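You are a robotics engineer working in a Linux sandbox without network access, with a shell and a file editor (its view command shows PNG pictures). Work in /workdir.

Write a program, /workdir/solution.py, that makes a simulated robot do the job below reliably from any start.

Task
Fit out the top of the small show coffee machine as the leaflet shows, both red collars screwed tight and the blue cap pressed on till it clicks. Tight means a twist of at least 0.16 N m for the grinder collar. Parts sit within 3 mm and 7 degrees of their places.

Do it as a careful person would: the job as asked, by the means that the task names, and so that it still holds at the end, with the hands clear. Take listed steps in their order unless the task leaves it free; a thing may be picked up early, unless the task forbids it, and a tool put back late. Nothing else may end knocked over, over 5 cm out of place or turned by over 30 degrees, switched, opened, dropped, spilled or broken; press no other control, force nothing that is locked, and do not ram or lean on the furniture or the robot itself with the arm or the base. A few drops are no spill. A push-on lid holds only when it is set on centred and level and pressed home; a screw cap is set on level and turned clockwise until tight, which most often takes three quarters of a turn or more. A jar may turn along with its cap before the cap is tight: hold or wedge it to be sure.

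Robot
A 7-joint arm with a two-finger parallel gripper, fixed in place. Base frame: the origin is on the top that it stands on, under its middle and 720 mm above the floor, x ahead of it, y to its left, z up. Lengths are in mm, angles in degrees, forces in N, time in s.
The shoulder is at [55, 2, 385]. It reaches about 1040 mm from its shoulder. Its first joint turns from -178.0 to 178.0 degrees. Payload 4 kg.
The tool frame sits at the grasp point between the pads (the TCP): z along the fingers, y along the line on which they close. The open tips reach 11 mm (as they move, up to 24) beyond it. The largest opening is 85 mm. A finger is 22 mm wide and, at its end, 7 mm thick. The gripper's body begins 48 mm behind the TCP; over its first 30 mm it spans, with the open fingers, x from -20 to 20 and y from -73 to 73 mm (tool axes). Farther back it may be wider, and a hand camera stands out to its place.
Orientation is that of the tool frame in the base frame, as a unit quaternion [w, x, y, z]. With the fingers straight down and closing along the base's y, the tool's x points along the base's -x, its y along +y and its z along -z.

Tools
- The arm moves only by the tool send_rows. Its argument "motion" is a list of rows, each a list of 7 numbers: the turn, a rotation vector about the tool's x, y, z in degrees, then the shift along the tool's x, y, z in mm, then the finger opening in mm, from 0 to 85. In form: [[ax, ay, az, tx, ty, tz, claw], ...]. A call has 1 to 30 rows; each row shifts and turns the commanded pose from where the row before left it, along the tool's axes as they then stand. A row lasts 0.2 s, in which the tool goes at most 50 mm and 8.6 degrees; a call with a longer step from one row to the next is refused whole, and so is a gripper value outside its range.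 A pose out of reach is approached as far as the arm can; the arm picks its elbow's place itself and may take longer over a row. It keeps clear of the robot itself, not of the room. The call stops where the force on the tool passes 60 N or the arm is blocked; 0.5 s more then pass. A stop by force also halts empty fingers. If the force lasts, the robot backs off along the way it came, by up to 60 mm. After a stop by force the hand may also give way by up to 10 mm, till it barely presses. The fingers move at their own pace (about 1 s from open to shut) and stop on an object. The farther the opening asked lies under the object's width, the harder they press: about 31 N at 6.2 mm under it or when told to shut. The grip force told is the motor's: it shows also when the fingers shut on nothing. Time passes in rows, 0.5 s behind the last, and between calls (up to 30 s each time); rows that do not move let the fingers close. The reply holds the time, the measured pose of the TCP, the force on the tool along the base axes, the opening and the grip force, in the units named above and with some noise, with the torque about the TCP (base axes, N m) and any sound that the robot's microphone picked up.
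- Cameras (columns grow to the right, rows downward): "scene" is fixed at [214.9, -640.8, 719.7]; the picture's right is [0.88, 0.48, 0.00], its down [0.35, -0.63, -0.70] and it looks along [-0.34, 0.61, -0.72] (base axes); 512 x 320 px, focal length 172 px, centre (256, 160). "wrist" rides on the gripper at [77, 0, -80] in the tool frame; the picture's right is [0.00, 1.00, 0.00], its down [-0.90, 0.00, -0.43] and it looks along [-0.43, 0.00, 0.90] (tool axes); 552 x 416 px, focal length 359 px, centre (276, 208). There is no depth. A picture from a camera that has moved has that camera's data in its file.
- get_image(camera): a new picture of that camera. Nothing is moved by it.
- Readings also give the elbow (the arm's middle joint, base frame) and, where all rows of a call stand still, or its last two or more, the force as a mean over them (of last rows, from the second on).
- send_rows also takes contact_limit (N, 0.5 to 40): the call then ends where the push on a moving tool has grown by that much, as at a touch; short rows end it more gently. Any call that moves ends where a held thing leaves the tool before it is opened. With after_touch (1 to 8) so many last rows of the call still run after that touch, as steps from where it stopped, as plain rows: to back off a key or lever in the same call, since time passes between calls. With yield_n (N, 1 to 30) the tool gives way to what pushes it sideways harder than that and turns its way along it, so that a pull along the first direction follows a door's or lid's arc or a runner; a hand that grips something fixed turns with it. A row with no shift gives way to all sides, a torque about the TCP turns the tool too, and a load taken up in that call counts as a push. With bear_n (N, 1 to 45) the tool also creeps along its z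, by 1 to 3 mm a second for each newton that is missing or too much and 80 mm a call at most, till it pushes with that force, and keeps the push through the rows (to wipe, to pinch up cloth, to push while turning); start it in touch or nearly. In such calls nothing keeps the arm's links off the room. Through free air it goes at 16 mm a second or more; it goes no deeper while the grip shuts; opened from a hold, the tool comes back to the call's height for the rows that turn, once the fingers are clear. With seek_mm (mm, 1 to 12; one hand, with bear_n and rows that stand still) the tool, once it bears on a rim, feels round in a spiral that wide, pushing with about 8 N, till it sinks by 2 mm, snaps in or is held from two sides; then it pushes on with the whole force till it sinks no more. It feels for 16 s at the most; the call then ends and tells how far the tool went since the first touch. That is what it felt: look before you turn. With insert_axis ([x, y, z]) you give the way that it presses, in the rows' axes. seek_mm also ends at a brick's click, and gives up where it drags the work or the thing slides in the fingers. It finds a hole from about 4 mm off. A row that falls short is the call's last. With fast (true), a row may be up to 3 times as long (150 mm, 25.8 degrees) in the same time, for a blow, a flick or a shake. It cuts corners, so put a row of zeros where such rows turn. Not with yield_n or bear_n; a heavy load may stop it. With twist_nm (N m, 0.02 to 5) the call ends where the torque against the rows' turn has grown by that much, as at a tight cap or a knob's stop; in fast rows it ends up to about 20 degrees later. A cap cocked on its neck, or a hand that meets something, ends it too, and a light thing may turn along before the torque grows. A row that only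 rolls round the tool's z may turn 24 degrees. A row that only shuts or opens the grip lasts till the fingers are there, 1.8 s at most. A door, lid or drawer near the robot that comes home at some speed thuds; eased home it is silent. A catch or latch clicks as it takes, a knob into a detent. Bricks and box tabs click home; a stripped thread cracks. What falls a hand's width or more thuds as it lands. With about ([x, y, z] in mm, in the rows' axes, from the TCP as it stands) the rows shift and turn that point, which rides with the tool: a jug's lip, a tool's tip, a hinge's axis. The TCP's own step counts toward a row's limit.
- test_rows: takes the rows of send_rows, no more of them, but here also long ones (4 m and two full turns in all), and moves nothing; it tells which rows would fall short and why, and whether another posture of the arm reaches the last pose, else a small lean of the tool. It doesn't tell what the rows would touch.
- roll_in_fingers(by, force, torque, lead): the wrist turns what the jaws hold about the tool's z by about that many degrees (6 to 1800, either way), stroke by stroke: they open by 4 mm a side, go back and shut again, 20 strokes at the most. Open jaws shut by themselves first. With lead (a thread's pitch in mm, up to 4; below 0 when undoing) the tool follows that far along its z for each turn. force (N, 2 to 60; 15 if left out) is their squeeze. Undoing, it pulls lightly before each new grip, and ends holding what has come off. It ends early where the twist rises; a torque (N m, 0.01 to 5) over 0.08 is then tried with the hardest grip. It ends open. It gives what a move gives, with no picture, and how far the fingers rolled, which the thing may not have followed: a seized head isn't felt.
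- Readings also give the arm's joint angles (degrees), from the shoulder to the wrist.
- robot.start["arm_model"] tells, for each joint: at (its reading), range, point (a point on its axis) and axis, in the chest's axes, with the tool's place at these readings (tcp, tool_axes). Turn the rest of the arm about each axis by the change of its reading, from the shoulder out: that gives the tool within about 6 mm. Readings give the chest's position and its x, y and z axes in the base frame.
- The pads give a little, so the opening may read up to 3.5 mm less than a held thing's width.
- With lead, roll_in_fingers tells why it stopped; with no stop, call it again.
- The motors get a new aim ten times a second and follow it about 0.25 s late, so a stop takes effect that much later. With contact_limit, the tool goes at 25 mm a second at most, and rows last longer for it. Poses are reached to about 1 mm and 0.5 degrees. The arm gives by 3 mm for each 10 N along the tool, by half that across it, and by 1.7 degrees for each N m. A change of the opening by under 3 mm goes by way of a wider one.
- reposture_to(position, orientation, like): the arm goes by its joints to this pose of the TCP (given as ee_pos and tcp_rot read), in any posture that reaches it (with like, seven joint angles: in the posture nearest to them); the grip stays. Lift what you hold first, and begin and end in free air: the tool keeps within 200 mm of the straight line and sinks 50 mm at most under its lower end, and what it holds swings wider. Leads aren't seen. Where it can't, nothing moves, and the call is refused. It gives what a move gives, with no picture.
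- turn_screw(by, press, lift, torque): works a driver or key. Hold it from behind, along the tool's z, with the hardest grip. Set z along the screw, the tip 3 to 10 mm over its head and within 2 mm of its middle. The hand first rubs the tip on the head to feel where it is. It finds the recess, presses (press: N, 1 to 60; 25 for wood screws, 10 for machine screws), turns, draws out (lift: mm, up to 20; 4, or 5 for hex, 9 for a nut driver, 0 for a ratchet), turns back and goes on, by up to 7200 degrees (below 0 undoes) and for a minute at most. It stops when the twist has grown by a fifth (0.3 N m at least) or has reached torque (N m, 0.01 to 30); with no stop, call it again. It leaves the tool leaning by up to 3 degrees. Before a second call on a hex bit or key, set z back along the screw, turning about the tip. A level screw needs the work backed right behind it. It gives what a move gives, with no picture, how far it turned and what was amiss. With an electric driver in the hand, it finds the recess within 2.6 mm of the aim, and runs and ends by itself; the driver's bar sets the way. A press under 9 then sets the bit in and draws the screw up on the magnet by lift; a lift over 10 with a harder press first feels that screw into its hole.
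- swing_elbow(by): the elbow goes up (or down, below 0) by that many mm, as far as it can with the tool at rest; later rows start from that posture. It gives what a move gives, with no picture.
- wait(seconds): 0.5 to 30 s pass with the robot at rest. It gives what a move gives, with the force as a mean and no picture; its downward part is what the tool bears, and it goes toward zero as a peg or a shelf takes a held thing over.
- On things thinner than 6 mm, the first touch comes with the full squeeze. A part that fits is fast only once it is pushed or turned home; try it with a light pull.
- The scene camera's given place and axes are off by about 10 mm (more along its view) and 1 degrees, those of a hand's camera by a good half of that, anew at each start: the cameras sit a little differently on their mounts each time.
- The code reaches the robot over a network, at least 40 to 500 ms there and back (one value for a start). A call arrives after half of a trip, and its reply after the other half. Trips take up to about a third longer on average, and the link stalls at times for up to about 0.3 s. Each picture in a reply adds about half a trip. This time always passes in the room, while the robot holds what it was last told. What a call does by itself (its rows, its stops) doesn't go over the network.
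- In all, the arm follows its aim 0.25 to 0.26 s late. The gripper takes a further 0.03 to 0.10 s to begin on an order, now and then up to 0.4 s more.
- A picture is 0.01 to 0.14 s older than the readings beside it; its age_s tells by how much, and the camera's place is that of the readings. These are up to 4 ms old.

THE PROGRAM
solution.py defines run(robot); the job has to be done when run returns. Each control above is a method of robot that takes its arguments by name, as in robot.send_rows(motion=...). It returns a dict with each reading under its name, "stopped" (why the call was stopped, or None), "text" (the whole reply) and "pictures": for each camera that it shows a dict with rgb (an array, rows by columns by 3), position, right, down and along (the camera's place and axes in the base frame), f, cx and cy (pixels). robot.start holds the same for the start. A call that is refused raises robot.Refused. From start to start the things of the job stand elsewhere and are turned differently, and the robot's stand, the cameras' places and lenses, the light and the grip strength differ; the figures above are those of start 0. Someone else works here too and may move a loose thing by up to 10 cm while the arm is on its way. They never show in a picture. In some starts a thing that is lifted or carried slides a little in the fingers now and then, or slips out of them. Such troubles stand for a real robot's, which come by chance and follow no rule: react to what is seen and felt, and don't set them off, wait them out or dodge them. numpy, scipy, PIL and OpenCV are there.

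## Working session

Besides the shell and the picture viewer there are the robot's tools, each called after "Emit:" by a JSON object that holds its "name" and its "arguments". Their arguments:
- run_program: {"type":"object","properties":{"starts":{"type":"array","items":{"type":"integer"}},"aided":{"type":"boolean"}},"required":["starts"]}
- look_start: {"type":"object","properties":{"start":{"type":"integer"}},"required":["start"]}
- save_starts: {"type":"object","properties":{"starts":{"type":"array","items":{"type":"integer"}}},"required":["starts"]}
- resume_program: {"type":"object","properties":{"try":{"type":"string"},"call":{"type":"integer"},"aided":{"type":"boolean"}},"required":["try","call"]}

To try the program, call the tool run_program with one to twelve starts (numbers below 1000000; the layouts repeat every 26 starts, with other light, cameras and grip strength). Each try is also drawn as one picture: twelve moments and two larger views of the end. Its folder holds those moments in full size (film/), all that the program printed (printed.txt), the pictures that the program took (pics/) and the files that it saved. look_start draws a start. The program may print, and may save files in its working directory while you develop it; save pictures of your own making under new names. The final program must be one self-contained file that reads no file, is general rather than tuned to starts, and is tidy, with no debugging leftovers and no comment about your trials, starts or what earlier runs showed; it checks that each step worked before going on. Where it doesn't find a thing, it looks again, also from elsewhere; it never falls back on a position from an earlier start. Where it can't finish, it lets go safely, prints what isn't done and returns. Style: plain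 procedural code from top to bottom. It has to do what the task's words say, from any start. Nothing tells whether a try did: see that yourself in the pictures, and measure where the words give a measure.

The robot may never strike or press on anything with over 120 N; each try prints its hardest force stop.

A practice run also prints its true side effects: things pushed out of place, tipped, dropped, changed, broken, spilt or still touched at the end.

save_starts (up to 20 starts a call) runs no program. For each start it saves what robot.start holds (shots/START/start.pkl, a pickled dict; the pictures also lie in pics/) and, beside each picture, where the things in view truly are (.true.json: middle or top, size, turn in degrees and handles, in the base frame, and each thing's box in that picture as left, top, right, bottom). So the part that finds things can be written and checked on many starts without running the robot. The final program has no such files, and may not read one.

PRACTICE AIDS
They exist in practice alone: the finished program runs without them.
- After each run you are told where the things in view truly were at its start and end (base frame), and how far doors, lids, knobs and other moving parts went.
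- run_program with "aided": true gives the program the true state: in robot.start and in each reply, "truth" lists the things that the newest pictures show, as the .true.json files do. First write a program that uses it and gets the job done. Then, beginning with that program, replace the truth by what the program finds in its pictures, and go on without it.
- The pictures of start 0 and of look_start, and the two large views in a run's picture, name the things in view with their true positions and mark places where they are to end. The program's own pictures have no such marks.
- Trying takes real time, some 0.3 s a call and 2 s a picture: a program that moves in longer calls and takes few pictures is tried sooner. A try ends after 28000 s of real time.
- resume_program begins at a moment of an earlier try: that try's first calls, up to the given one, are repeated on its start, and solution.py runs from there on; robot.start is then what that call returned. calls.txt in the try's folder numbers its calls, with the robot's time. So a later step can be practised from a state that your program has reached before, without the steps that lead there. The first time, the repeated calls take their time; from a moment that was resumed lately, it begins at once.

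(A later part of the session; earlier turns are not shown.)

```bash
cd /workdir && wc -l src/*.py && cat src/a_base.py src/b_shapes.py
```

```text
   82 src/a_base.py
  157 src/b_shapes.py
  140 src/c_see.py
  244 src/d_move.py
  351 src/e_find.py
  437 src/f_work.py
 1411 total
"""Fits out the top of the show coffee machine in the order of its leaflet.

Lengths are in mm and angles in degrees. A pose is a 4 x 4 matrix in the base frame.
A part's own frame has its origin in the middle of its foot and z along its axis.
"""
import cv2
import numpy as np
from scipy.optimize import least_squares
from scipy.spatial.transform import Rotation

# The arm and the hand.
SHOULDER = np.array([60.0, 0.0, 385.0])
UPPER_ARM, FOREARM, HAND, WRIST_OFFSET = 420.8, 314.3, 309.5, 24.6
JOINT_LIMITS = np.array([150.0, 120.0, 170.0, 141.0, 165.0, 113.0, 165.0])
CAMERA_PLACE = np.array([77.0, 0.0, -80.0])
CAMERA_AXIS = np.array([-0.4305, 0.0, 0.9026])

# The machine, in a frame on the table under the middle of its top, x toward its front.
TOP = 290.0
LABELS = np.array([[-39.9, -71.45, TOP + 0.4], [-40.05, 70.7, TOP + 0.4]])
HOUSE, DECAF = (-90.0, -72.0), (-90.0, 72.0)

# The leaflet's steps: the part, what it is called, and where the middle of its foot belongs.
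STEPS = [("burr", "house burr", (*HOUSE, 290.0)), ("burr", "decaf burr", (*DECAF, 290.0)),
         ("collar", "house collar", (*HOUSE, 296.0)), ("collar", "decaf collar", (*DECAF, 296.0)),
         ("cap", "blue cap", (-10.0, 0.0, 290.5)),
         ("pan", "warming pan", (82.2, 0.0, 290.0)), ("rail", "cup rail", (34.0, 0.0, 290.0)),
         ("hopper", "house hopper", (*HOUSE, 314.0)), ("hopper", "decaf hopper", (*DECAF, 314.0)),
         ("guard", "house guard", (*HOUSE, 332.0)), ("guard", "decaf guard", (*DECAF, 332.0)),
         ("black lid", "house lid", (*HOUSE, 393.0)), ("orange lid", "decaf lid", (*DECAF, 393.0))]

state = {}


# ---------------------------------------------------------------- geometry

def shift(x=0.0, y=0.0, z=0.0):
    pose = np.eye(4)
    pose[:3, 3] = x, y, z
    return pose


def turn(x=0.0, y=0.0, z=0.0):
    pose = np.eye(4)
    pose[:3, :3] = cv2.Rodrigues(np.radians([x, y, z], dtype=float))[0]
    return pose


def inverse(pose):
    return np.linalg.inv(pose)


def carried(pose, points):
    return np.asarray(points) @ pose[:3, :3].T + pose[:3, 3]


def length(vectors):
    return np.sqrt(np.square(vectors).sum(-1))


def rotation_between(start, end):
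    return Rotation.from_matrix(start[:3, :3].T @ end[:3, :3]).as_rotvec(degrees=True)


def line(start, end, step, angle):
    """Evenly spaced poses on the straight way from start (left out) to end."""
    spin, way = rotation_between(start, end), end[:3, 3] - start[:3, 3]
    count = int(max(length(way) / step, length(spin) / angle)) + 1
    return [shift(*way * k / count) @ start @ turn(*spin * k / count) for k in range(1, count + 1)]


def hand_pose(place, heading, lean=0.0):
    """Fingers down at place, the camera toward heading, the wrist leaning away from it."""
    return shift(*place) @ turn(z=heading) @ turn(x=180) @ turn(y=lean)


def viewpoint(target, distance, heading, lean):
    return hand_pose(target, heading, lean) @ shift(*-(CAMERA_PLACE + distance * CAMERA_AXIS))


def bearing(place):
    return np.degrees(np.arctan2(place[1] - SHOULDER[1], place[0] - SHOULDER[0]))


# ---------------------------------------------------------------- shapes

def tube(low, high, outer, inner=-np.inf, frame=np.eye(4), half=(0.0, 0.0)):
    """An upright solid between two heights and two distances from a rectangle, which is mostly a point."""
    return {"low": low, "high": high, "outer": outer, "inner": inner, "frame": frame, "half": np.array(half)}


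def box(x, y, z):
    return tube(*z, 0.0, frame=shift(np.mean(x), np.mean(y)), half=(np.ptp(x) / 2, np.ptp(y) / 2))


def placed(solids, pose):
    return [dict(solid, frame=pose @ solid["frame"]) for solid in solids]


def distance(solids, points):
    """How far each point is from the nearest solid; below zero inside it."""
    nearest = np.full(points.shape[:-1], np.inf)
    for solid in solids:
        x, y, z = np.moveaxis(carried(inverse(solid["frame"]), points), -1, 0)
        radius = corner_distance(np.abs(x) - solid["half"][0], np.abs(y) - solid["half"][1])
        nearest = np.minimum(nearest, corner_distance(np.maximum(radius - solid["outer"], solid["inner"] - radius),
                                                      np.maximum(solid["low"] - z, z - solid["high"])))
    return nearest


def corner_distance(a, b):
    return np.where(np.minimum(a, b) > 0, np.sqrt(a * a + b * b), np.maximum(a, b))


def ring(solid, radius, height, step):
    """Evenly spaced points round a solid, and the direction of the ring at each."""
    angles = np.radians(np.arange(0.5, 361))
    spokes = np.c_[np.cos(angles), np.sin(angles)]
    corners = np.sign(spokes) * solid["half"] + radius * spokes
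    run = np.r_[0, np.cumsum(length(np.diff(corners, axis=0)))]
    stops = np.linspace(0, run[-1], max(8, int(run[-1] / step)), endpoint=False)
    here, ahead = (carried(solid["frame"], np.c_[np.interp(at, run, corners[:, 0]), np.interp(at, run, corners[:, 1]),
                                                 0 * at + height]) for at in (stops, stops + 0.01))
    return here, (ahead - here) / 0.01


def skin(solid, step):
    """Points all over the sides of a solid."""
    heights = np.linspace(solid["low"], solid["high"], int((solid["high"] - solid["low"]) / step) + 2)
    corners = carried(solid["frame"], [[x, y, 0] for x in (-1, 1) for y in (-1, 1)] * np.r_[solid["half"], 0])
    round_it = np.vstack([ring(solid, solid["outer"], 0, step)[0], corners])
    return (round_it + heights[:, None, None] * solid["frame"][:3, 2]).reshape(-1, 3)


def flanks(solid, eye, step):
    """Points on the two lines where a round solid's side turns away from the eye, and their direction."""
    x, y, _ = carried(inverse(solid["frame"]), eye)
    heights = np.arange(solid["low"] + step / 2, solid["high"] - step / 2, step)
    if solid["half"].any() or np.hypot(x, y) < 2 * solid["outer"]:
        heights = []
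    spread = np.arccos(solid["outer"] / max(np.hypot(x, y), solid["outer"], 1))
    points = [(solid["outer"] * np.cos(angle), solid["outer"] * np.sin(angle), height)
              for angle in np.arctan2(y, x) + np.array([-spread, spread]) for height in heights]
    return carried(solid["frame"], np.reshape(points, (-1, 3))), np.tile(solid["frame"][:3, 2], (len(points), 1))


def outline(solids, eye, step):
    """The edges that an eye sees of some solids, as points and directions; walls without thickness are clear."""
    pieces = [ring(solid, radius, height, step) for solid in solids for radius in {solid["outer"], solid["inner"]}
              for height in {solid["low"], solid["high"]} if radius >= 0]
    points, directions = map(np.vstack, zip(*pieces, *(flanks(solid, eye, step) for solid in solids)))
    sight = (eye - points) / length(eye - points)[:, None]
    seen = distance(solids, points + np.arange(0.0, 60.0, 1.2)[:, None, None] * sight).min(0) > -0.15
    return points[seen], directions[seen]


def tip_reach(width):
    """How far the fingertips reach beyond the TCP at an opening."""
    return np.sqrt(57.15 ** 2 - (width / 2 - 5.4) ** 2) - 32.85


def finger_solids(width):
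    gap, tip = width / 2, tip_reach(width)
    links = [(11, gap, gap + 8, tip - 12, tip), (11, gap, gap + 13, tip - 38, tip - 12),
             (15, gap, gap + 25, tip - 52, tip - 38), (20, 0, 64 + width * 9 / 85, -95, tip - 52)]
    return [box((-half, half), (side * near, side * far), (back, front))
            for half, near, far, back, front in links for side in (-1, 1)]


LID = [tube(7, 10, 58.2), tube(12, 29.5, 11)]
SHAPES = {
    "burr": [tube(0, 24, 19.6, 14.8)],
    "collar": [tube(0, 32, 28.9, 16.9)],
    "cap": [tube(0, 17.5, 18.8)],
    "pan": [tube(20, 20, 3, 1.6, half=(97, 37))]
    + [tube(3, 3, 1.5, frame=shift(y=rib), half=(88.5, 0)) for rib in range(-28, 29, 14)],
    "rail": [tube(-110, 110, 5.65, frame=shift(z=52) @ turn(y=90))]
    + [tube(*size, frame=shift(x=end)) for end in (-118, 118) for size in ((0, 14, 13), (14, 44, 6))],
    "hopper": [tube(0, 18, 16, 13.7), tube(18, 26, 20, 13.7), tube(26, 26, 24), tube(54, 85.5, 58, 58)],
    "guard": [tube(22, 24, 22.9), tube(29, 55.5, 7)],
    "black lid": LID,
    "orange lid": LID,
}
MACHINE = [box((-160, 57), (-148, 148), (0, TOP)), box((57, 150), (-148, 148), (186, TOP)),
           box((57, 158), (-148, 148), (0, 41)), box((57, 125), (-135, 135), (41, 186)),
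           box((-63, -21), (-170, 170), (0, 8)), box((-63, -21), (-151, 151), (0, 26))]
STAND = [box((-130, 120), (-128, 172), (69, 100)), tube(0, 69, 105), tube(100, 300, 48, frame=shift(x=60)),
         tube(100, 1000, 30, frame=shift(-95, 137))]
TABLE_TOP = [tube(-99, 0, 2000)]
WALL = [box((-900, -195), (-2000, 2000), (0, 2000))]
HAND_SOLIDS = [box((-38, 38), (-43, 43), (-142, -78)), box((38, 95), (-19, 19), (-116, -76)),
               box((-54, -38), (-22, 22), (-124, -82)), box((-40, 77), (-47, 47), (-172, -138)),
               tube(-260, -172, 46), tube(-340, -260, 58)]
HEIGHTS = {"burr": 24, "collar": 32, "cap": 19, "pan": 20, "rail": 58, "hopper": 86, "guard": 56,
           "black lid": 30, "orange lid": 30}
RADII = {"burr": 20, "collar": 29, "cap": 19, "pan": 105, "rail": 131, "hopper": 58, "guard": 23,
         "black lid": 58, "orange lid": 58}
FITTINGS = [tube(TOP, 304, 24.4, 20.6, shift(-90, y)) for y in (-72, 72)] + [
    tube(TOP, 298, 14.3, 11.2, shift(-10)), tube(TOP - 1.5, TOP - 1.5, 2, frame=shift(-6), half=(152, 146))]
BODIES = dict(SHAPES, pan=[tube(0, 20, 5, half=(95, 35))], guard=[tube(0, 22, 12)] + SHAPES["guard"],
              hopper=[tube(0, 25, 20), tube(25, 39, 38, 22), tube(39, 53, 56, 40), tube(53, 86, 58, 55)])
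LONG_PARTS = ("pan", "rail")
UNCOVERED = ("pan", "rail", "black lid", "orange lid")

# Bounds on red over green, blue over green and brightness, all relative to the table.
COLOURS = {"orange lid": ((1.35, 0.0, 0.2), (9.0, 0.72, 2.0)), "collar": ((1.5, 0.75, 0.08), (9.0, 1.3, 0.8)),
           "cap": ((0.0, 1.3, 0.1), (0.8, 9.0, 1.2)), "black lid": ((0.8, 0.8, 0.0), (1.2, 1.25, 0.7))}
GREY = ((0.8, 0.8, 0.1), (1.25, 1.25, 2.0))
PASS_MARKS = {"orange lid": 0.65, "collar": 0.6, "cap": 0.6, "black lid": 0.7, "hopper": 0.5, "pan": 0.55,
              "rail": 0.36, "burr": 0.55, "guard": 0.48}
# The rims, as radius and height, on which a tilted part can touch the table, and the tilts at which to look for it.
RIMS = {"pan": [(40, 0), (40, 20)], "rail": [(13, 0), (13, 14), (6, 54)], "hopper": [(16, 0), (56.5, 54), (58, 86)],
        "guard": [(9, 0), (23, 23), (7, 56)], "black lid": [(54, 0), (58, 8), (11, 30)],
        "orange lid": [(54, 0), (58, 8), (11, 30)]}
AT_REST = dict({kind: [0] for kind in SHAPES}, burr=[0, 90], collar=[0, 90, 180], cap=[0, 90, 180], rail=[0, 100],
               hopper=[0, 53], guard=[0, 57, 72, 116])
ANY_TILT = dict({kind: range(15, 180, 15) for kind in SHAPES}, burr=range(15, 90, 15), pan=[12], rail=[15])
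NOOKS = [(-185, -130, 0), (-60, -170, 0), (100, -165, 0), (185, 0, 0), (100, 165, 0), (-60, 170, 0), (-185, 130, 0)]
TABLE = (250, 60, 0), (350, 790)

# Width in the fingers, opening on the way to it, and in the part's frame the lowest height
# for the fingertips and the height at which the pads' middle line crosses the part.
GRIPS = {"burr": (39.6, 58, 9, 19), "collar": (57.7, 76, 9, 21), "cap": (37.8, 56, 3, 12), "pan": (80, 85, 3, 14),
         "rail": (12, 34, 0, 52), "hopper": (4, 22, 66, 82), "guard": (14, 34, 37, 48),
         "black lid": (22, 42, 15, 25), "orange lid": (22, 42, 15, 25)}
# Further holds, for standing a fallen part up again: the height at which the pads cross it, and the hand's lean.
RIGHTING = {"burr": [(17, 50), (16, 65), (13, 85)], "collar": [(20, 50), (18, 65), (17, 85), (11, 114)],
            "cap": [(14, 50), (14, 65), (11, 85), (5, 114)], "guard": [(41, 58), (41, 66), (41, 74), (46, 92), (48, 108)]}
# How high above its place a part first meets its seat, and how near to it it has to come in the fingers.
SEATING = {"burr": (14, 8), "collar": (9, 7.5), "cap": (8, 3), "pan": (6, 2), "rail": (11, 2), "hopper": (14, 3),
           "guard": (10, 2.5), "black lid": (7, 2), "orange lid": (7, 2)}
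# How far a part stands proud of its place until it is screwed or pressed down.
PROUD = {"collar": 6.5, "cap": 2.0}
# How far a held part may have shifted along and turned about the tool's axes.
PLAY = {"pan": (0, 0.5, 5, 0, 2, 2), "rail": (0, 0.3, 0, 0, 0, 2), "hopper": (3, 1, 5, 1, 1, 2)}
USUAL_PLAY = (3, 0.2, 5, 0, 0.7, 0)
STILL = [0] * 6
STANDOFF, HOVER, CROSSING, FLATTEST = 90, 60, 535, 66
TIGHT = 0.3
```

```bash
cd /workdir && cat src/c_see.py
```

```text
# ---------------------------------------------------------------- pictures

def make_view(picture, tool, width):
    mount = shift(*picture["position"])
    mount[:3, :3] = np.c_[picture["right"], picture["down"], picture["along"]]
    lens = np.array([[picture["f"], 0, picture["cx"] - 0.5], [0, picture["f"], picture["cy"] - 0.5], [0, 0, 1]])
    rgb = np.asarray(picture["rgb"], np.float32)
    return {"rgb": rgb, "edges": edge_field(rgb), "mount": mount, "lens": lens, "tool": tool, "width": width,
            "masks": {}}


def camera(view):
    return view["mount"] @ state["mount_error"]


def pixels(view, points):
    rays = carried(inverse(camera(view)), points) @ view["lens"].T
    return rays[..., :2] / np.maximum(rays[..., 2:], 1.0)


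def from_above(view, image, cells):
    """An image of the view as it falls on a level grid of points."""
    rows, columns = cells.shape[:2]
    grid = np.c_[cells[0, 1] - cells[0, 0], cells[1, 0] - cells[0, 0], cells[0, 0]]
    warp = view["lens"] @ inverse(camera(view))[:3] @ np.vstack([grid, [0, 0, 1]])
    return cv2.warpPerspective(image, warp, (columns, rows), flags=cv2.INTER_LINEAR | cv2.WARP_INVERSE_MAP)


def level_grid(middle, half, step):
    x, y = np.meshgrid(np.arange(-half[0], half[0], step), np.arange(-half[1], half[1], step), indexing="ij")
    return np.dstack([x, y, 0 * x]) + middle


def paint_hull(mask, view, points, value):
    points = points[carried(inverse(camera(view)), points)[:, 2] > 5]
    if len(points) > 2:
        cv2.fillConvexPoly(mask, cv2.convexHull(pixels(view, points).round().astype(np.int32)), value)


def open_pixels(view, height):
    """Marks where neither the fingers nor the machine nor the robot's stand hide things at a height."""
    height = 8 * round(height / 8)
    if height not in view["masks"]:
        mask = np.zeros(view["rgb"].shape[:2], np.uint8)
        mask[1:-1, 1:-1] = 1
        fixed = [dict(solid, low=max(solid["low"], height))
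                 for solid in placed(MACHINE, state["machine"]) + STAND if solid["high"] > height + 4]
        for solid in fixed + placed(finger_solids(view["width"]), view["tool"]):
            paint_hull(mask, view, skin(solid, 25), 0)
        view["masks"][height] = cv2.erode(mask, np.ones((5, 5)))
    return view["masks"][height]


def sample(image, places):
    return cv2.remap(image, np.float32(places).reshape(len(places), -1, 2), None, cv2.INTER_LINEAR)


def edge_field(rgb):
    """For each pixel, twice the angle of the edge there as a complex number that is large at sharp edges."""
    smooth = cv2.GaussianBlur(np.sqrt(rgb), (0, 0), 0.7)
    x, y = cv2.Sobel(smooth, -1, 1, 0), cv2.Sobel(smooth, -1, 0, 1)
    xx, yy, xy = (cv2.GaussianBlur(cv2.transform(product, np.ones((1, 3))), (0, 0), 0.7)
                  for product in (x * x, y * y, x * y))
    scale = 0.7 * (xx + yy) + 0.3 * cv2.blur(xx + yy, (7, 7)) + 2.0
    return (xx - yy + 2j * xy) / scale


def trace_edges(view, solids, pose, reach):
    """Pairs points of a model's outline with the best edges of the picture within reach (mm) of them."""
    eye = carried(inverse(pose), camera(view)[:3, 3])
    zoom = view["lens"][0, 0] / length(eye)
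    points, directions = outline(solids, eye, max(2.0, 3.0 / zoom))
    at = pixels(view, carried(pose, points))
    along = pixels(view, carried(pose, points + directions)) - at
    along /= length(along)[:, None] + 1e-9
    across = along[:, ::-1] * [1, -1]
    steps = int(4 * max(reach * zoom, 1.5))
    offsets = np.arange(-steps - 4, steps + 5) / 4
    places = at[:, None] + offsets[:, None] * across[:, None]
    profile = np.mean([sample(view["rgb"], places + slide * along[:, None]) for slide in (-1.5, 0, 1.5)], 0)
    slope = length(profile[:, 6:] - profile[:, :-6])
    peaks = slope[:, 1:-1] * (slope[:, 1:-1] >= np.maximum(slope[:, 2:], slope[:, :-2]))
    merit = peaks / (peaks + 15) * np.exp(-0.7 * (4 * offsets[4:-4] / steps) ** 2)
    found = at + offsets[4:-4][merit.argmax(1), None] * across
    column, row = np.clip(found.round().astype(int), 0, np.array(view["rgb"].shape[1::-1]) - 1).T
    agreement = (view["edges"][row, column] * (across @ [1, -1j]) ** 2).real * (merit.max(1) > 0.1)
    seen = open_pixels(view, carried(pose, points)[:, 2].mean())[row, column] > 0
    return points[seen], found[seen], across[seen], agreement[seen], seen.mean()


def edge_misfit(views, traces, pose):
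    return np.concatenate([((pixels(view, carried(pose, points)) - found) * across).sum(1) * np.clip(agreement, 0, 0.8)
                           for view, (points, found, across, agreement, _) in zip(views, traces)])


def nudged(pose, frame, change):
    """Pose after a shift and a turn that are given in the axes and about the origin of frame."""
    return frame @ shift(*change[:3]) @ turn(*change[3:]) @ inverse(frame) @ pose


def fit_pose(kind, pose, views, freedom, frame):
    """Lays a part's outline onto the edges in some views; freedom is its likely error in each of six ways."""
    change = np.zeros(6)
    for reach in (3.5, 2.0, 1.2):
        moved = nudged(pose, frame, change * freedom)
        traces = [trace_edges(view, SHAPES[kind], moved, reach) for view in views]
        change = least_squares(lambda x: np.r_[edge_misfit(views, traces, nudged(pose, frame, x * freedom)),
                                               np.tile(x / 6, 36)], change, loss="cauchy", f_scale=0.7, max_nfev=8).x
    return nudged(pose, frame, change * freedom)


def best_fit(kind, poses, views, freedom, frame):
    """The best of the fits that begin at several poses."""
    fits = [fit_pose(kind, pose, views, np.array(freedom), frame) for pose in poses]
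    return max(fits, key=lambda pose: judge(kind, pose, views)[0])


def crosswise(directions):
    """1 for edges that run across the main direction of an outline, else 0; a mere line can't match both groups."""
    doubled = (directions @ [1, 1j]) ** 2
    return ((doubled * doubled.sum().conjugate()).real < 0).astype(int)


def judge(kind, pose, views):
    """How well the views bear out a part at a pose, and how many whole views of it they add up to."""
    marks, shares, colours = [], [], []
    for view in views:
        points, _, across, agreement, share = trace_edges(view, SHAPES[kind], pose, 1.2)
        if share > 0.2:
            inside = np.zeros(view["rgb"].shape[:2], np.uint8)
            paint_hull(inside, view, carried(pose, points), 1)
            colours.append(np.median(view["rgb"][inside > 0], 0))
            groups = crosswise(across) * (kind not in LONG_PARTS)
            marks.append(min((np.bincount(groups, agreement) + agreement.mean()) / (np.bincount(groups) + 1)))
            shares.append(share ** 2)
    if not marks:
        return 0.0, 0.0, np.ones(3)
    return np.average(marks, 0, shares), sum(shares), np.average(colours, 0, shares) / state["white"]
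```

```bash
cd /workdir && cat src/d_move.py
```

```text
# ---------------------------------------------------------------- the arm and what it must keep clear of

def postures(poses):
    """Joint angles, elbow and wrist for each tool pose with the elbow up, and whether it is reached."""
    poses = np.asarray(poses)
    wrist = poses[:, :3, 3] - HAND * poses[:, :3, 2]
    span = wrist - SHOULDER
    out = np.sqrt(np.maximum(length(span[:, :2]) ** 2 - WRIST_OFFSET ** 2, 1))
    reach = np.clip(np.hypot(out, span[:, 2]), 150, UPPER_ARM + FOREARM - 1)
    pan = np.arctan2(span[:, 1], span[:, 0]) + np.arctan2(WRIST_OFFSET, out)
    bend = np.arccos((reach ** 2 - UPPER_ARM ** 2 - FOREARM ** 2) / (2 * UPPER_ARM * FOREARM))
    dip = np.arctan2(out, span[:, 2]) - np.arctan2(FOREARM * np.sin(bend), UPPER_ARM + FOREARM * np.cos(bend))
    elbow = SHOULDER + Rotation.from_euler("ZY", np.c_[pan, dip]).apply([0, -18, UPPER_ARM])
    rest = Rotation.from_euler("ZY", np.c_[pan, dip + bend]).inv().as_matrix() @ poses[:, :3, :3]
    side = np.where((rest[:, 0, 2] < 0) & (np.abs(rest[:, 1, 2]) < 0.07), -1, 1)
    roll = np.where(np.abs(rest[:, 1, 2]) < 0.07, 0, np.arctan2(rest[:, 1, 2], rest[:, 0, 2]))
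    twist = np.arctan2(rest[:, 1, 0] - rest[:, 0, 1], -rest[:, 0, 0] - rest[:, 1, 1])
    joints = np.degrees(np.c_[pan, dip, 0 * pan, bend, -roll, side * np.arccos(np.clip(rest[:, 2, 2], -1, 1)),
                              twist + roll])
    reached = (np.abs(joints) < JOINT_LIMITS).all(1) & (joints[:, 3] > 20) & (out > 110)
    return joints, elbow, wrist, reached


def obstacles(but=None):
    parts = [part for part in state["loose"] + state["fitted"] if part is not but]
    return placed(MACHINE + FITTINGS[:3], state["machine"]) + STAND + WALL + state["clutter"] + bodies(parts)


def gaps(solids, poses, points):
    """For each tool pose, the least distance from some points that ride on the tool to the solids."""
    cloud = points @ poses[:, :3, :3].transpose(0, 2, 1) + poses[:, None, :3, 3]
    middles, spread = cloud.mean(1), length(points - points.mean(0)).max()
    least = np.full(len(poses), 40.0)
    for solid in solids:
        near = distance([solid], middles) < spread + least
        if near.any():
            least[near] = np.minimum(least[near], distance([solid], cloud[near]).min(1))
    return least


def clearances(poses, solids, opening):
    """For each tool pose, the room left round the fingers and round the rest of the arm."""
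    poses = np.asarray(poses)
    _, elbow, wrist, reached = postures(poses)
    share = np.linspace(0, 1, 12)[:, None, None]
    upper_arm = distance(solids, SHOULDER + (0.15 + 0.85 * share) * (elbow - SHOULDER)).min(0) - 80
    forearm = distance(solids, elbow + share * (wrist - elbow)).min(0) - 62
    links = finger_solids(opening)
    tips = np.vstack([skin(solid, 7) for solid in links[:4]])
    knuckles = np.vstack([skin(solid, 16) for solid in links[4:]])
    hand = np.vstack([skin(solid, 20) for solid in HAND_SOLIDS])
    fingers, rest = np.full((2, len(poses)), -99.0)
    reached &= gaps(TABLE_TOP, poses, tips) > 1
    fingers[reached] = gaps(solids, poses[reached], tips)
    rest[reached] = np.minimum(gaps(solids + TABLE_TOP, poses[reached], knuckles) - 1,
                               gaps(solids + TABLE_TOP, poses[reached], hand) - 5)
    return fingers, np.minimum(rest, np.minimum(upper_arm, forearm))


def room(poses, solids, opening, load=None):
    """For each tool pose, the least room left round the arm and round a load, given as points in the tool frame."""
    least = np.minimum(*clearances(poses, solids, opening))
    return least if load is None else np.minimum(least, gaps(solids + TABLE_TOP, np.asarray(poses), load))


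def polar(pose):
    """A tool pose as the wrist's bearing, distance and height, and the hand's two tilts and twist."""
    wrist = pose[:3, 3] - HAND * pose[:3, 2]
    hand = turn(z=-bearing(wrist)) @ pose @ turn(x=180)
    axis = np.cross([0, 0, 1], hand[:3, 2])
    tilt = axis * np.degrees(np.arctan2(length(axis), hand[2, 2])) / (length(axis) + 1e-12)
    twist = rotation_between(turn(*tilt), hand)[2]
    return np.array([bearing(wrist), length((wrist - SHOULDER)[:2]), wrist[2], *tilt[:2], twist])


def from_polar(values):
    pan, out, height, tilt_x, tilt_y, twist = values
    wrist = shift(*SHOULDER[:2]) @ turn(z=pan) @ shift(out, 0, height)
    return wrist @ turn(tilt_x, tilt_y) @ turn(z=twist) @ turn(x=180) @ shift(z=HAND)


def swing(*poses):
    """Closely spaced poses that swing round the robot from each pose to the next; the first is left out."""
    path = []
    for start, end in zip(map(polar, poses), map(polar, poses[1:])):
        change = np.abs(end - start)
        tilt = length(change[3:5])
        way = np.radians(change[0]) * (max(start[1], end[1]) + 100) + length(change[1:3]) + np.radians(tilt) * HAND
        count = int(max(way / 35, (change[0] + tilt + change[5]) / 7)) + 1
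        path += [from_polar(values) for values in np.linspace(start, end, count + 1)[1:]]
    return path


def climb(pose, *scene):
    """A clear way from pose up to where the upright hand can cross the machine, or None."""
    path = [pose]
    for _ in range(25):
        here = polar(path[-1])
        rest = swing(path[-1], from_polar([here[0], np.clip(here[1], 300, 480), CROSSING + HAND, 0, 0, here[5]]))
        if room(rest, *scene).min() > 20:
            return path + rest
        upright = -here[3:5] / max(length(here[3:5]), 6)
        steps = np.array([(np.degrees(side / here[1]), out, up, *upright * straighten, 0)
                          for side in (0, -15, 15) for out in (0, -20, 20) for up in (30, 8) for straighten in (0, 3, 6)])
        poses = [from_polar(here + step) for step in steps]
        left = room(poses, *scene)
        best = np.argmax(np.minimum(left, 25) + np.abs(steps) @ [-0.1, -0.02, 0.2, 0.1, 0.1, 0])
        if left[best] < 2:
            return None
        path += swing(path[-1], poses[best])
    return None


def setting():
    """What the arm must keep clear of, how wide its fingers are and the points of what they hold."""
    held = state["held"]
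    load = body_points(held["kind"], inverse(held["hold"])) if held else None
    return obstacles(), max(state["claw"], state["reply"]["width"]), load


def route(goal):
    """A clear way from where the tool is to goal, no higher than it needs to be; or None."""
    scene = setting()
    margin = np.clip(room([state["tool"], goal], *scene).min() - 3, 1, 20)
    if room(swing(state["tool"], goal), *scene).min() > margin:
        return swing(state["tool"], goal)
    up, down = climb(state["tool"], *scene), climb(goal, *scene)
    for height in (250, 350, 440, 1000) if up and down else ():
        rise, fall = ([way[0]] + [pose for pose in way[1:] if pose[2, 3] < height] for way in (up, down))
        across = swing(rise[-1], fall[-1])
        if room(across, *scene).min() > (25 if height < CROSSING else 5):
            return rise[1:] + across + fall[-2::-1]
    return None


# ---------------------------------------------------------------- moving

def note(reply):
    """Keeps a reply's readings, and notices when the held part has gone."""
    w, x, y, z = reply["tcp_rot"]
    state["tool"] = shift(*reply["ee_pos"])
    state["tool"][:3, :3] = Rotation.from_quat([x, y, z, w]).as_matrix()
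    state["aim"], state["reply"] = state["tool"], reply
    state["sounds"] += str(reply.get("heard", ""))
    held = state["held"]
    if held and ("left the tool" in str(reply["stopped"]) or reply["width"] < max(0.8, held["width"] - 6)):
        state.update(held=None, lost_at=state["tool"][:3, 3])
        raise RuntimeError(f"the {held['kind']} slipped out of the fingers")
    return reply


def send(rows, **options):
    """Sends rows, and keeps track of the commanded pose, which is steadier than the measured one."""
    start = aim = state["aim"]
    for row in rows:
        aim = aim @ shift(*row[3:]) @ turn(*row[:3])
    motion = [[float(value) for value in row] + [float(state["claw"])] for row in rows]
    reply = note(state["robot"].send_rows(motion=motion, **options))
    way, left = (aim - start)[:3, 3], (aim - state["tool"])[:3, 3]
    if reply["stopped"]:
        left = (left - way * (left @ way) / (way @ way + 1e-9)) * ("contact_limit" in options)
    if length(left) < 1.2:
        state["aim"] = shift(*0.7 * left) @ state["tool"]
    return reply


def set_fingers(opening):
    state["claw"] = opening
    return send([STILL])["width"]


def follow(poses, **options):
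    """Takes the tool through closely spaced poses; tells whether nothing stopped it."""
    while poses:
        poses = line(state["aim"], poses[0], 45, 8) + poses[1:]
        rows = [[*rotation_between(a, b), *(inverse(a) @ b)[:3, 3]] for a, b in zip([state["aim"]] + poses, poses[:30])]
        if send(rows, **options)["stopped"]:
            return False
        poses = poses[30:]
    return True


def move(pose, step=10.0, **options):
    return follow(line(state["aim"], pose, step, 7.0), **options)


def rise(height):
    move(shift(z=height) @ state["aim"])


def reposture(pose):
    """Goes to pose by the joints and ends with the elbow up."""
    x, y, z, w = Rotation.from_matrix(pose[:3, :3]).as_quat().tolist()
    try:
        reply = state["robot"].reposture_to(position=pose[:3, 3].tolist(), orientation=[w, x, y, z],
                                            like=postures([pose])[0][0].tolist())
    except state["robot"].Refused:
        return False
    return not note(reply)["stopped"]


def travel(path):
    """Follows a way, and puts the arm back into the posture it was planned for whenever the elbow strays."""
    for stretch in np.array_split(path, len(path) // 11 + 1):
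        if not follow(list(stretch)):
            raise RuntimeError(f"the arm was stopped on its way ({state['reply']['stopped']})")
        joints, elbow, _, _ = postures(stretch[-1:])
        astray = length(elbow - state["reply"]["elbow"]) > 40 or np.abs(joints - state["reply"]["joint angles"]).max() > 30
        if astray and room(stretch[-1:], *setting())[0] > 15:
            reposture(stretch[-1])


def go_to(pose):
    path = route(pose)
    if not path:
        raise RuntimeError("no clear way was found")
    travel(path)


def take_view():
    picture = state["robot"].get_image(camera="wrist")["pictures"]["wrist"]
    return make_view(picture, state["tool"], state["reply"]["width"])


def look_at(place, far, aside=0, slant=0):
    """Takes a view of a place from as near the asked viewpoint as gives a free sight; a list, empty if none does."""
    place = np.asarray(place, float)
    choices = np.array([(swerve, lean, more) for swerve in range(-120, 121, 20)
                        for lean in (25, 15, 5, -5, -15) for more in (0, 70, -70)])
    poses = np.array([viewpoint(place, far + more, bearing(place) + swerve, lean) for swerve, lean, more in choices])
    share = np.linspace(0.1, 1, 20)[:, None, None]
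    sight = place + share * (poses[:, :3, :3] @ CAMERA_PLACE + poses[:, :3, 3] - place)
    free = distance(placed(MACHINE, state["machine"]) + STAND, sight) / (0.3 + share[..., 0])
    merit = np.minimum(free.min(0), 60) - np.abs(choices - [aside, 25 - slant, 0]) @ [0.1, 0.2, 0.1]
    merit[~postures(poses)[3]] = -np.inf
    state["claw"] = 85
    for index in np.argsort(-merit)[:40]:
        path = route(poses[index]) if np.min(clearances(poses[[index]], obstacles(), 85)) > 15 else None
        if path:
            travel(path)
            return [take_view()]
    return []
```

```bash
cd /workdir && cat src/e_find.py
```

```text
# ---------------------------------------------------------------- finding the machine

def read_labels(view):
    """The middles of the words HOUSE and DECAF on the machine's top, or None."""
    eye = camera(view)
    middle = eye[:3, 3] + eye[:3, 2] * (LABELS[0, 2] - eye[2, 3]) / eye[2, 2]
    points = level_grid(middle, [0.75 * length(middle - eye[:3, 3])] * 2, 0.5)
    flat = from_above(view, view["rgb"], points)
    ink = cv2.morphologyEx(flat[..., 0], cv2.MORPH_TOPHAT, np.ones((25, 25)))
    bright = (ink > np.maximum(25, 0.3 * flat[..., 0])).astype(np.uint8)
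    _, blobs, sizes, _ = cv2.connectedComponentsWithStats(cv2.dilate(bright, disc(11)))
    words = []
    for blob in np.flatnonzero((sizes[:, 4] > 2200) & (sizes[:, 4] < 5000)):
        inside = blobs == blob
        weights = np.clip(2 * ink[inside] / np.percentile(ink[inside], 95) - 0.5, 0, 1)
        narrow, long = np.sqrt(np.linalg.eigvalsh(np.cov(points[inside][:, :2].T, aweights=weights)))
        red, _, blue = np.average(flat[inside], 0, weights)
        if 2.3 < narrow < 4.3 and 12.5 < long < 15.5:
            words.append((np.average(points[inside], 0, weights), blue / red))
    pairs = [(abs(length(white - orange) - length(LABELS[0] - LABELS[1])), white, orange)
             for white, white_tint in words for orange, orange_tint in words if orange_tint < 0.75 * white_tint]
    misfit, *pair = min(pairs, key=lambda entry: entry[0], default=[np.inf])
    return np.array(pair) if misfit < 12 else None


def machine_at(labels):
    across, drawn = labels[1] - labels[0], LABELS[1] - LABELS[0]
    yaw = np.degrees(np.arctan2(across[1], across[0]) - np.arctan2(drawn[1], drawn[0]))
    return shift(*labels.mean(0)) @ turn(z=yaw) @ shift(*-LABELS.mean(0))


def calibrate(views):
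    """Finds the machine's pose together with how the camera sits on its mount."""
    readings = [(view, read_labels(view)) for view in views]
    marks = [(view, pixels(view, labels)) for view, labels in readings if labels is not None]
    if len(marks) < 4:
        return False
    mount, machine = state["mount_error"], state["machine"]

    def label_misfit(x):
        state["mount_error"] = mount @ shift(*x[:3]) @ turn(*x[3:6])
        state["machine"] = machine @ shift(*x[6:8]) @ turn(z=x[8])
        return np.ravel([pixels(view, carried(state["machine"], LABELS)) - seen for view, seen in marks])

    change = least_squares(label_misfit, np.zeros(9), loss="soft_l1", f_scale=0.3).x
    label_misfit(change)
    traces = [trace_edges(view, FITTINGS, state["machine"], 1.2) for view in views]
    change = least_squares(lambda x: np.r_[np.tile(label_misfit(x), 50), edge_misfit(views, traces, state["machine"])],
                           change, loss="cauchy", f_scale=0.4).x
    return np.median(np.abs(label_misfit(change))) < 0.5


def find_machine():
    for x, y in ((300, 30), (300, 180), (300, -120), (420, 30), (300, 330), (360, -270)):
        labels = read_labels(take_view()) if reposture(viewpoint((x, y, TOP), 400, 0, 10)) else None
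        if labels is not None:
            break
    else:
        raise RuntimeError("the coffee machine was not found")
    state["machine"] = machine_at(labels)
    views = [take_view()]
    for farther in (0, 40, 80):
        for back, far, heading, lean in ((0, 270, -110, 0), (0, 230, -70, 10), (50, 200, 0, -10),
                                         (0, 190, 0, 8), (0, 230, 70, 5), (0, 270, 110, 0)):
            path = route(viewpoint(labels.mean(0) - [back, 0, 0], far + farther, heading, lean))
            if path:
                travel(path)
                views.append(take_view())
        calibrate(views)
        if calibrate(views):
            return
    raise RuntimeError("the machine's top could not be measured")


# ---------------------------------------------------------------- finding the parts

def middle_of(kind, pose):
    return carried(pose, [0, 0, HEIGHTS[kind] / 2])


def views_of(place, views):
    def shows(view):
        column, row = pixels(view, place)
        return -20 < column < view["rgb"].shape[1] + 20 and -20 < row < view["rgb"].shape[0] + 20
    return [view for view in views if shows(view)]


def edge_layer(views, cells):
    """The edges on which the views agree at the height of a level grid."""
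    total, count = 0, 0.3
    for view in views:
        seen = from_above(view, open_pixels(view, cells[0, 0, 2]), cells)
        zoom = view["lens"][0, 0] / abs(camera(view)[2, 3] - cells[0, 0, 2])
        flat = from_above(view, cv2.GaussianBlur(view["rgb"], (0, 0), 0.7 * zoom), cells)
        seen = cv2.erode(seen, np.ones((3, 3))).astype(np.float32)
        total, count = total + seen * edge_field(flat), count + seen
    return total / count


def proposals(kind, rests, views, cells, layers):
    """The likeliest poses of a part over a grid, for some ways it may rest; layers keeps the edge maps."""
    rows, columns = cells.shape[:2]
    best, choice = np.zeros((rows, columns), np.float32), np.zeros((rows, columns), int)
    for index, rest in enumerate(rests):
        points, directions = outline(SHAPES[kind], carried(inverse(rest), [0, 0, 500]), max(4, RADII[kind] / 7))
        directions = (directions @ rest[:3, :3].T)[:, :2]
        sums, totals = np.zeros((2, rows, columns), np.float32), np.full((2, 1, 1), 0.01, np.float32)
        for (x, y, z), (dx, dy), group in zip(carried(rest, points), directions, crosswise(directions)):
            level, row, column = 4 * round(z / 4), 70 + round(x / 2), 70 + round(y / 2)
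            if level not in layers:
                layer = np.pad(edge_layer(views, cells + [0, 0, level]), 70)
                layers[level] = np.stack([layer.real, layer.imag])
            window = layers[level][:, row:row + rows, column:column + columns]
            sums[group] += cv2.addWeighted(window[0], dx * dx - dy * dy, window[1], -2 * dx * dy, 0)
            totals[group] += dx * dx + dy * dy
        score = (sums / totals).min(0)
        choice[score > best] = index
        best = np.maximum(best, score)
    peaks = (best == cv2.dilate(best, np.ones((15, 15)))) & (best > 0.08)
    order = np.argsort(-best[peaks] * np.where(distance(state["clutter"], cells[peaks] + [0, 0, 20]) < 0, 0.4, 1))
    poses = [shift(*cell) @ rests[index] for cell, index in zip(cells[peaks][order[:60]], choice[peaks][order])]
    return [pose for pose in poses if has_room(kind, pose)][:8]


def resting(kind, pose):
    """A turned part, shifted so that it touches a level surface with its middle over the origin."""
    half, upright = HEIGHTS[kind] / 2, pose[2, 2]
    rims = RIMS.get(kind, [(RADII[kind], 0), (RADII[kind], HEIGHTS[kind])])
    height = max((half - z) * upright + radius * length(pose[2, :2]) for radius, z in rims)
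    return shift(z=height) @ pose @ shift(z=-half)


def rest_poses(kind, tilts):
    poses = []
    for tilt in tilts:
        step = 3 if kind in LONG_PARTS else 9 if tilt % 180 else 180
        poses += [resting(kind, turn(z=yaw) @ turn(x=tilt)) for yaw in range(0, 360 if tilt % 180 else 180, step)]
    return poses


def body_points(kind, pose, step=12):
    return carried(pose, np.vstack([skin(solid, step) for solid in BODIES[kind]]))


def bodies(parts):
    return [solid for part in parts for solid in placed(BODIES[part["kind"]], part["pose"])]


def measured(kind, pose, views):
    """The part near pose as the views show it; its mark is over 1 where they bear it out."""
    views = views_of(middle_of(kind, pose), views)
    if not views:
        return {"kind": kind, "pose": pose, "mark": 0, "looks": 0}
    freedom = (5, 5, 2, 3, 3, 4) if abs(pose[2, 2]) < 0.999 else (5, 5, 0, 0, 0, 4 * (kind in LONG_PARTS))
    starts = [pose @ shift(y=aside) for aside in ((0, -3, 3, -13, 13) if kind == "pan" else (0,))]
    pose = best_fit(kind, starts, views, freedom, shift(*middle_of(kind, pose)))
    mark, looks, (red, green, blue) = judge(kind, pose, views)
    low, high = COLOURS.get(kind, GREY)
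    colour = np.array([red / green, blue / green, green])
    fits = (colour > low).all() and (colour < high).all()
    return {"kind": kind, "pose": pose, "mark": fits * mark / PASS_MARKS[kind], "looks": looks}


def missing(kind):
    known = state["loose"] + state["fitted"] + [state["held"]] * bool(state["held"])
    return sum(step[0] == kind for step in STEPS) - sum(part["kind"] == kind for part in known)


def search(views, cells):
    """Looks over a level grid for missing parts that stand upright or are large; notes and gives those it finds."""
    layers, known = {}, len(state["loose"])
    for kind in PASS_MARKS:
        for tilt in AT_REST[kind] if RADII[kind] > 50 else [0]:
            poses = proposals(kind, rest_poses(kind, [tilt]), views, cells, layers) if missing(kind) else []
            for part in sorted((measured(kind, pose, views) for pose in poses), key=lambda part: -part["mark"]):
                if missing(kind) and part["mark"] > 1 and part["looks"] > 0.15 and has_room(kind, part["pose"]):
                    state["loose"].append(part)
    return state["loose"][known:]


def has_room(kind, pose):
    """Whether a part could be at pose without being inside something known."""
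    others = state["loose"] + state["fitted"]
    fixed = placed(MACHINE[:3], state["machine"]) + STAND
    apart = all(length(middle_of(kind, pose) - middle_of(other["kind"], other["pose"])) > 33 for other in others)
    return apart and distance(bodies(others) + fixed, body_points(kind, pose)).min() > -6


def disc(width):
    return cv2.getStructuringElement(cv2.MORPH_ELLIPSE, (width, width))


def map_table(views):
    """Notes where the table is bare, and takes each large patterned thing on it for a tall obstacle."""
    cells = level_grid(*TABLE, 2.0)
    bare, busy, calm = np.zeros((3, *cells.shape[:2]), np.uint8)
    for view in views:
        seen = open_pixels(view, 0).copy()
        for part in state["loose"]:
            paint_hull(seen, view, body_points(part["kind"], part["pose"]), 0)
        seen = cv2.erode(seen, disc(9))
        light = (view["rgb"] > 0.6 * state["white"]).all(2)
        seen, light, sharp = (from_above(view, seen * mask, cells) for mask in (True, light, abs(view["edges"]) > 0.45))
        busy |= cv2.blur(100 * sharp, (25, 25)) > 30
        plain = 1 - cv2.morphologyEx(sharp | (1 - seen), cv2.MORPH_CLOSE, disc(25))
        calm |= plain
        bare |= plain & light
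    bare[distance(bodies(state["loose"]), cells + [0, 0, 20]) < 40] = 1
    calm[distance(placed(MACHINE, state["machine"]) + STAND, cells + [0, 0, 80]) < 40] = 1
    state["table"] = cells[::10, ::10], 2 * cv2.distanceTransform(bare, cv2.DIST_L2, 5)[::10, ::10]
    clutter = cv2.morphologyEx(busy & (1 - calm) & (1 - bare), cv2.MORPH_OPEN, disc(33))
    _, patches, sizes, _ = cv2.connectedComponentsWithStats(cv2.morphologyEx(clutter, cv2.MORPH_CLOSE, disc(41)))
    depth = 2 * cv2.distanceTransform(np.uint8((patches > 0) & (sizes[patches, 4] > 2200)), cv2.DIST_L2, 5)
    spots, radii = cells[depth > 16], depth[depth > 16]
    state["clutter"] = []
    while len(spots):
        spot, radius = spots[radii.argmax()], radii.max()
        state["clutter"].append(tube(0, 270, radius, frame=shift(*spot)))
        uncovered = length(spots - spot) + radii > radius + 14
        spots, radii = spots[uncovered], radii[uncovered]


def odd_places(views, cells):
    """The spots of a level grid that stand out most from their surroundings where nothing known accounts for it."""
    height = cells[0, 0, 2]
    known = bodies(state["fitted"]) + placed(FITTINGS[:3], state["machine"]) if height else state["clutter"]
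    total, count = 0, 0.5
    for view in views:
        seen = cv2.erode(open_pixels(view, height), disc(5))
        for solid in known + bodies(state["loose"]):
            paint_hull(seen, view, skin(dict(solid, outer=solid["outer"] + 10), 25), 0)
        seen = from_above(view, np.float32(seen), cells)[..., None]
        tints = from_above(view, np.log(view["rgb"] + 10) @ np.float32([[0, -4, 4], [1, 0, -4], [0, 4, 0]]), cells)
        near, far = (cv2.GaussianBlur(np.dstack([tints * seen, seen + 1e-6]), (0, 0), width) for width in (3, 16))
        total, count = total + seen * (near / near[..., 3:] - far / far[..., 3:]), count + seen
    contrast = cv2.GaussianBlur(total / count, (0, 0), 6)
    xx, yy, xy = (cv2.Sobel(contrast, -1, *orders, scale=50) for orders in ((2, 0), (0, 2), (1, 1)))
    oddness = np.sqrt(np.maximum(xx * yy - xy * xy - 0.1 * (xx - yy) ** 2, 0).sum(2))
    peaks = (oddness == cv2.dilate(oddness, disc(45))) & (oddness > 0.25)
    return cells[peaks][np.argsort(-oddness[peaks])]


def likely_poses(kind, tilts, place, views):
    """The poses of a part near a place on a level surface whose outlines fall best on the edges in some views."""
    offsets = level_grid(place, (42, 42), 2.5).reshape(-1, 1, 3)
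    finds = []
    for rest in rest_poses(kind, tilts):
        score = 0
        for view in views:
            eye = carried(inverse(shift(*place) @ rest), camera(view)[:3, 3])
            points, directions = outline(SHAPES[kind], eye, max(5, RADII[kind] / 6))
            here, ahead = (pixels(view, place + carried(rest, points + step * directions)) for step in (0, 1))
            along = (ahead - here) / (length(ahead - here)[:, None] + 1e-9)
            field = sample(view["edges"].astype(np.complex64)[..., None].view(np.float32),
                           pixels(view, offsets + carried(rest, points))) @ [1, 1j]
            agreement, groups = -(field * (along @ [1, -1j]) ** 2).real, np.eye(2)[crosswise(along)]
            score = score + (agreement @ groups / (groups.sum(0) + 1)).min(1)
        finds.append((score.max(), shift(*offsets[score.argmax(), 0]) @ rest))
    return [pose for _, pose in sorted(finds, key=lambda find: -find[0])[:12]]


def forget(part):
    state["loose"] = [other for other in state["loose"] if other is not part]


def still_there(part, views):
    """Whether the last of some views shows a part; if so it is measured anew in all of them."""
    seen = measured(part["kind"], part["pose"], views)
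    there = seen["mark"] > 0.75 and judge(part["kind"], seen["pose"], views[-1:])[0] > 0.7 * PASS_MARKS[part["kind"]]
    if there:
        part.update(seen)
    return there


def examine(place):
    """Takes a close look at a place for a missing part, in whatever way it may lie there."""
    views = look_at(place + [0, 0, 20], 300, -35) + look_at(place + [0, 0, 20], 300, 35, 20)
    best, least = None, 0.9
    for tilts, doubt in ((AT_REST, 0), (ANY_TILT, 0.3)):
        for kind in filter(missing, PASS_MARKS) if views and least < 1.45 else ():
            for pose in likely_poses(kind, tilts[kind], place, views):
                part = measured(kind, pose, views)
                # Upside down, a hollow part shows all the edges that it shows upright and more.
                merit = part["mark"] - doubt + 0.12 * (pose[2, 2] < -0.99)
                if merit > least and part["looks"] > 0.7 and has_room(kind, part["pose"]):
                    best, least = part, merit
    if best:
        state["loose"].append(best)
    return bool(best)


def explore(views, cells, trusted):
    """Searches a grid, and examines odd spots and those finds that two views don't bear out with a trusted mark."""
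    for _ in range(2 if views else 0):
        checks = []
        for part in search(views, cells):
            if part["looks"] < 1.5 or part["mark"] < trusted:
                forget(part)
                checks.append(examine(np.r_[middle_of(part["kind"], part["pose"])[:2], cells[0, 0, 2]]))
        if all(checks):
            break
    for place in odd_places(views, cells)[:4] if views else ():
        if any(map(missing, PASS_MARKS)):
            examine(place)


def look_over(middle, half):
    """Looks afresh at the loose parts on a level patch."""
    views = look_at(middle, 220 + half, -30) + look_at(middle, 220 + half, 30, 20)
    for part in state["loose"]:
        seen = measured(part["kind"], part["pose"], views)
        if seen["looks"] > 0.8 and seen["mark"] < 0.5:
            forget(part)
    explore(views, level_grid(middle, (half, half), 2.0), np.inf)


def survey():
    """Finds the loose parts: beside and in front of the machine, and if need be close by it and on its top."""
    y = state["machine"][1, 3]
    spots = [(130, y + 270), (170, 620), (400, 600), (380, y + 270), (560, y + 110), (560, y - 110),
             (380, y - 270), (440, -500), (220, -500), (190, min(-230, y - 250))]
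    views = [view for spot in spots for view in look_at((*spot, 0), 520)]
    cells = level_grid((330, 50, 0), (170, 600), 8.0)
    state["white"] = np.median(np.vstack([from_above(view, view["rgb"], cells)[
        from_above(view, open_pixels(view, 0), cells) > 0] for view in views]), 0)
    state["loose"] = []
    map_table(views)
    explore(views, level_grid(*TABLE, 2.0), 1.15)
    if any(map(missing, PASS_MARKS)):
        views += [view for nook in carried(state["machine"], NOOKS) for view in look_at(nook, 470)]
        explore(views, level_grid(*TABLE, 2.0), 1.15)
    if any(map(missing, PASS_MARKS)):
        look_over(carried(state["machine"], [0, 0, TOP]), 150)
    map_table(views)


def find(kind):
    """The loose parts of a kind; looks where a part was lost, then all over, if one is missing."""
    place, top = state.pop("lost_at", None), carried(state["machine"], [0, 0, TOP])
    if place is not None and place[2] > TOP and length(place - top) < 280:
        look_over(top, 150)
    if place is not None and any(map(missing, PASS_MARKS)):
        look_over(place * [1, 1, 0], 260)
    if missing(kind):
        survey()
    parts = [part for part in state["loose"] if part["kind"] == kind]
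    if not parts:
        raise RuntimeError(f"no loose {kind} was found")
    return parts
```

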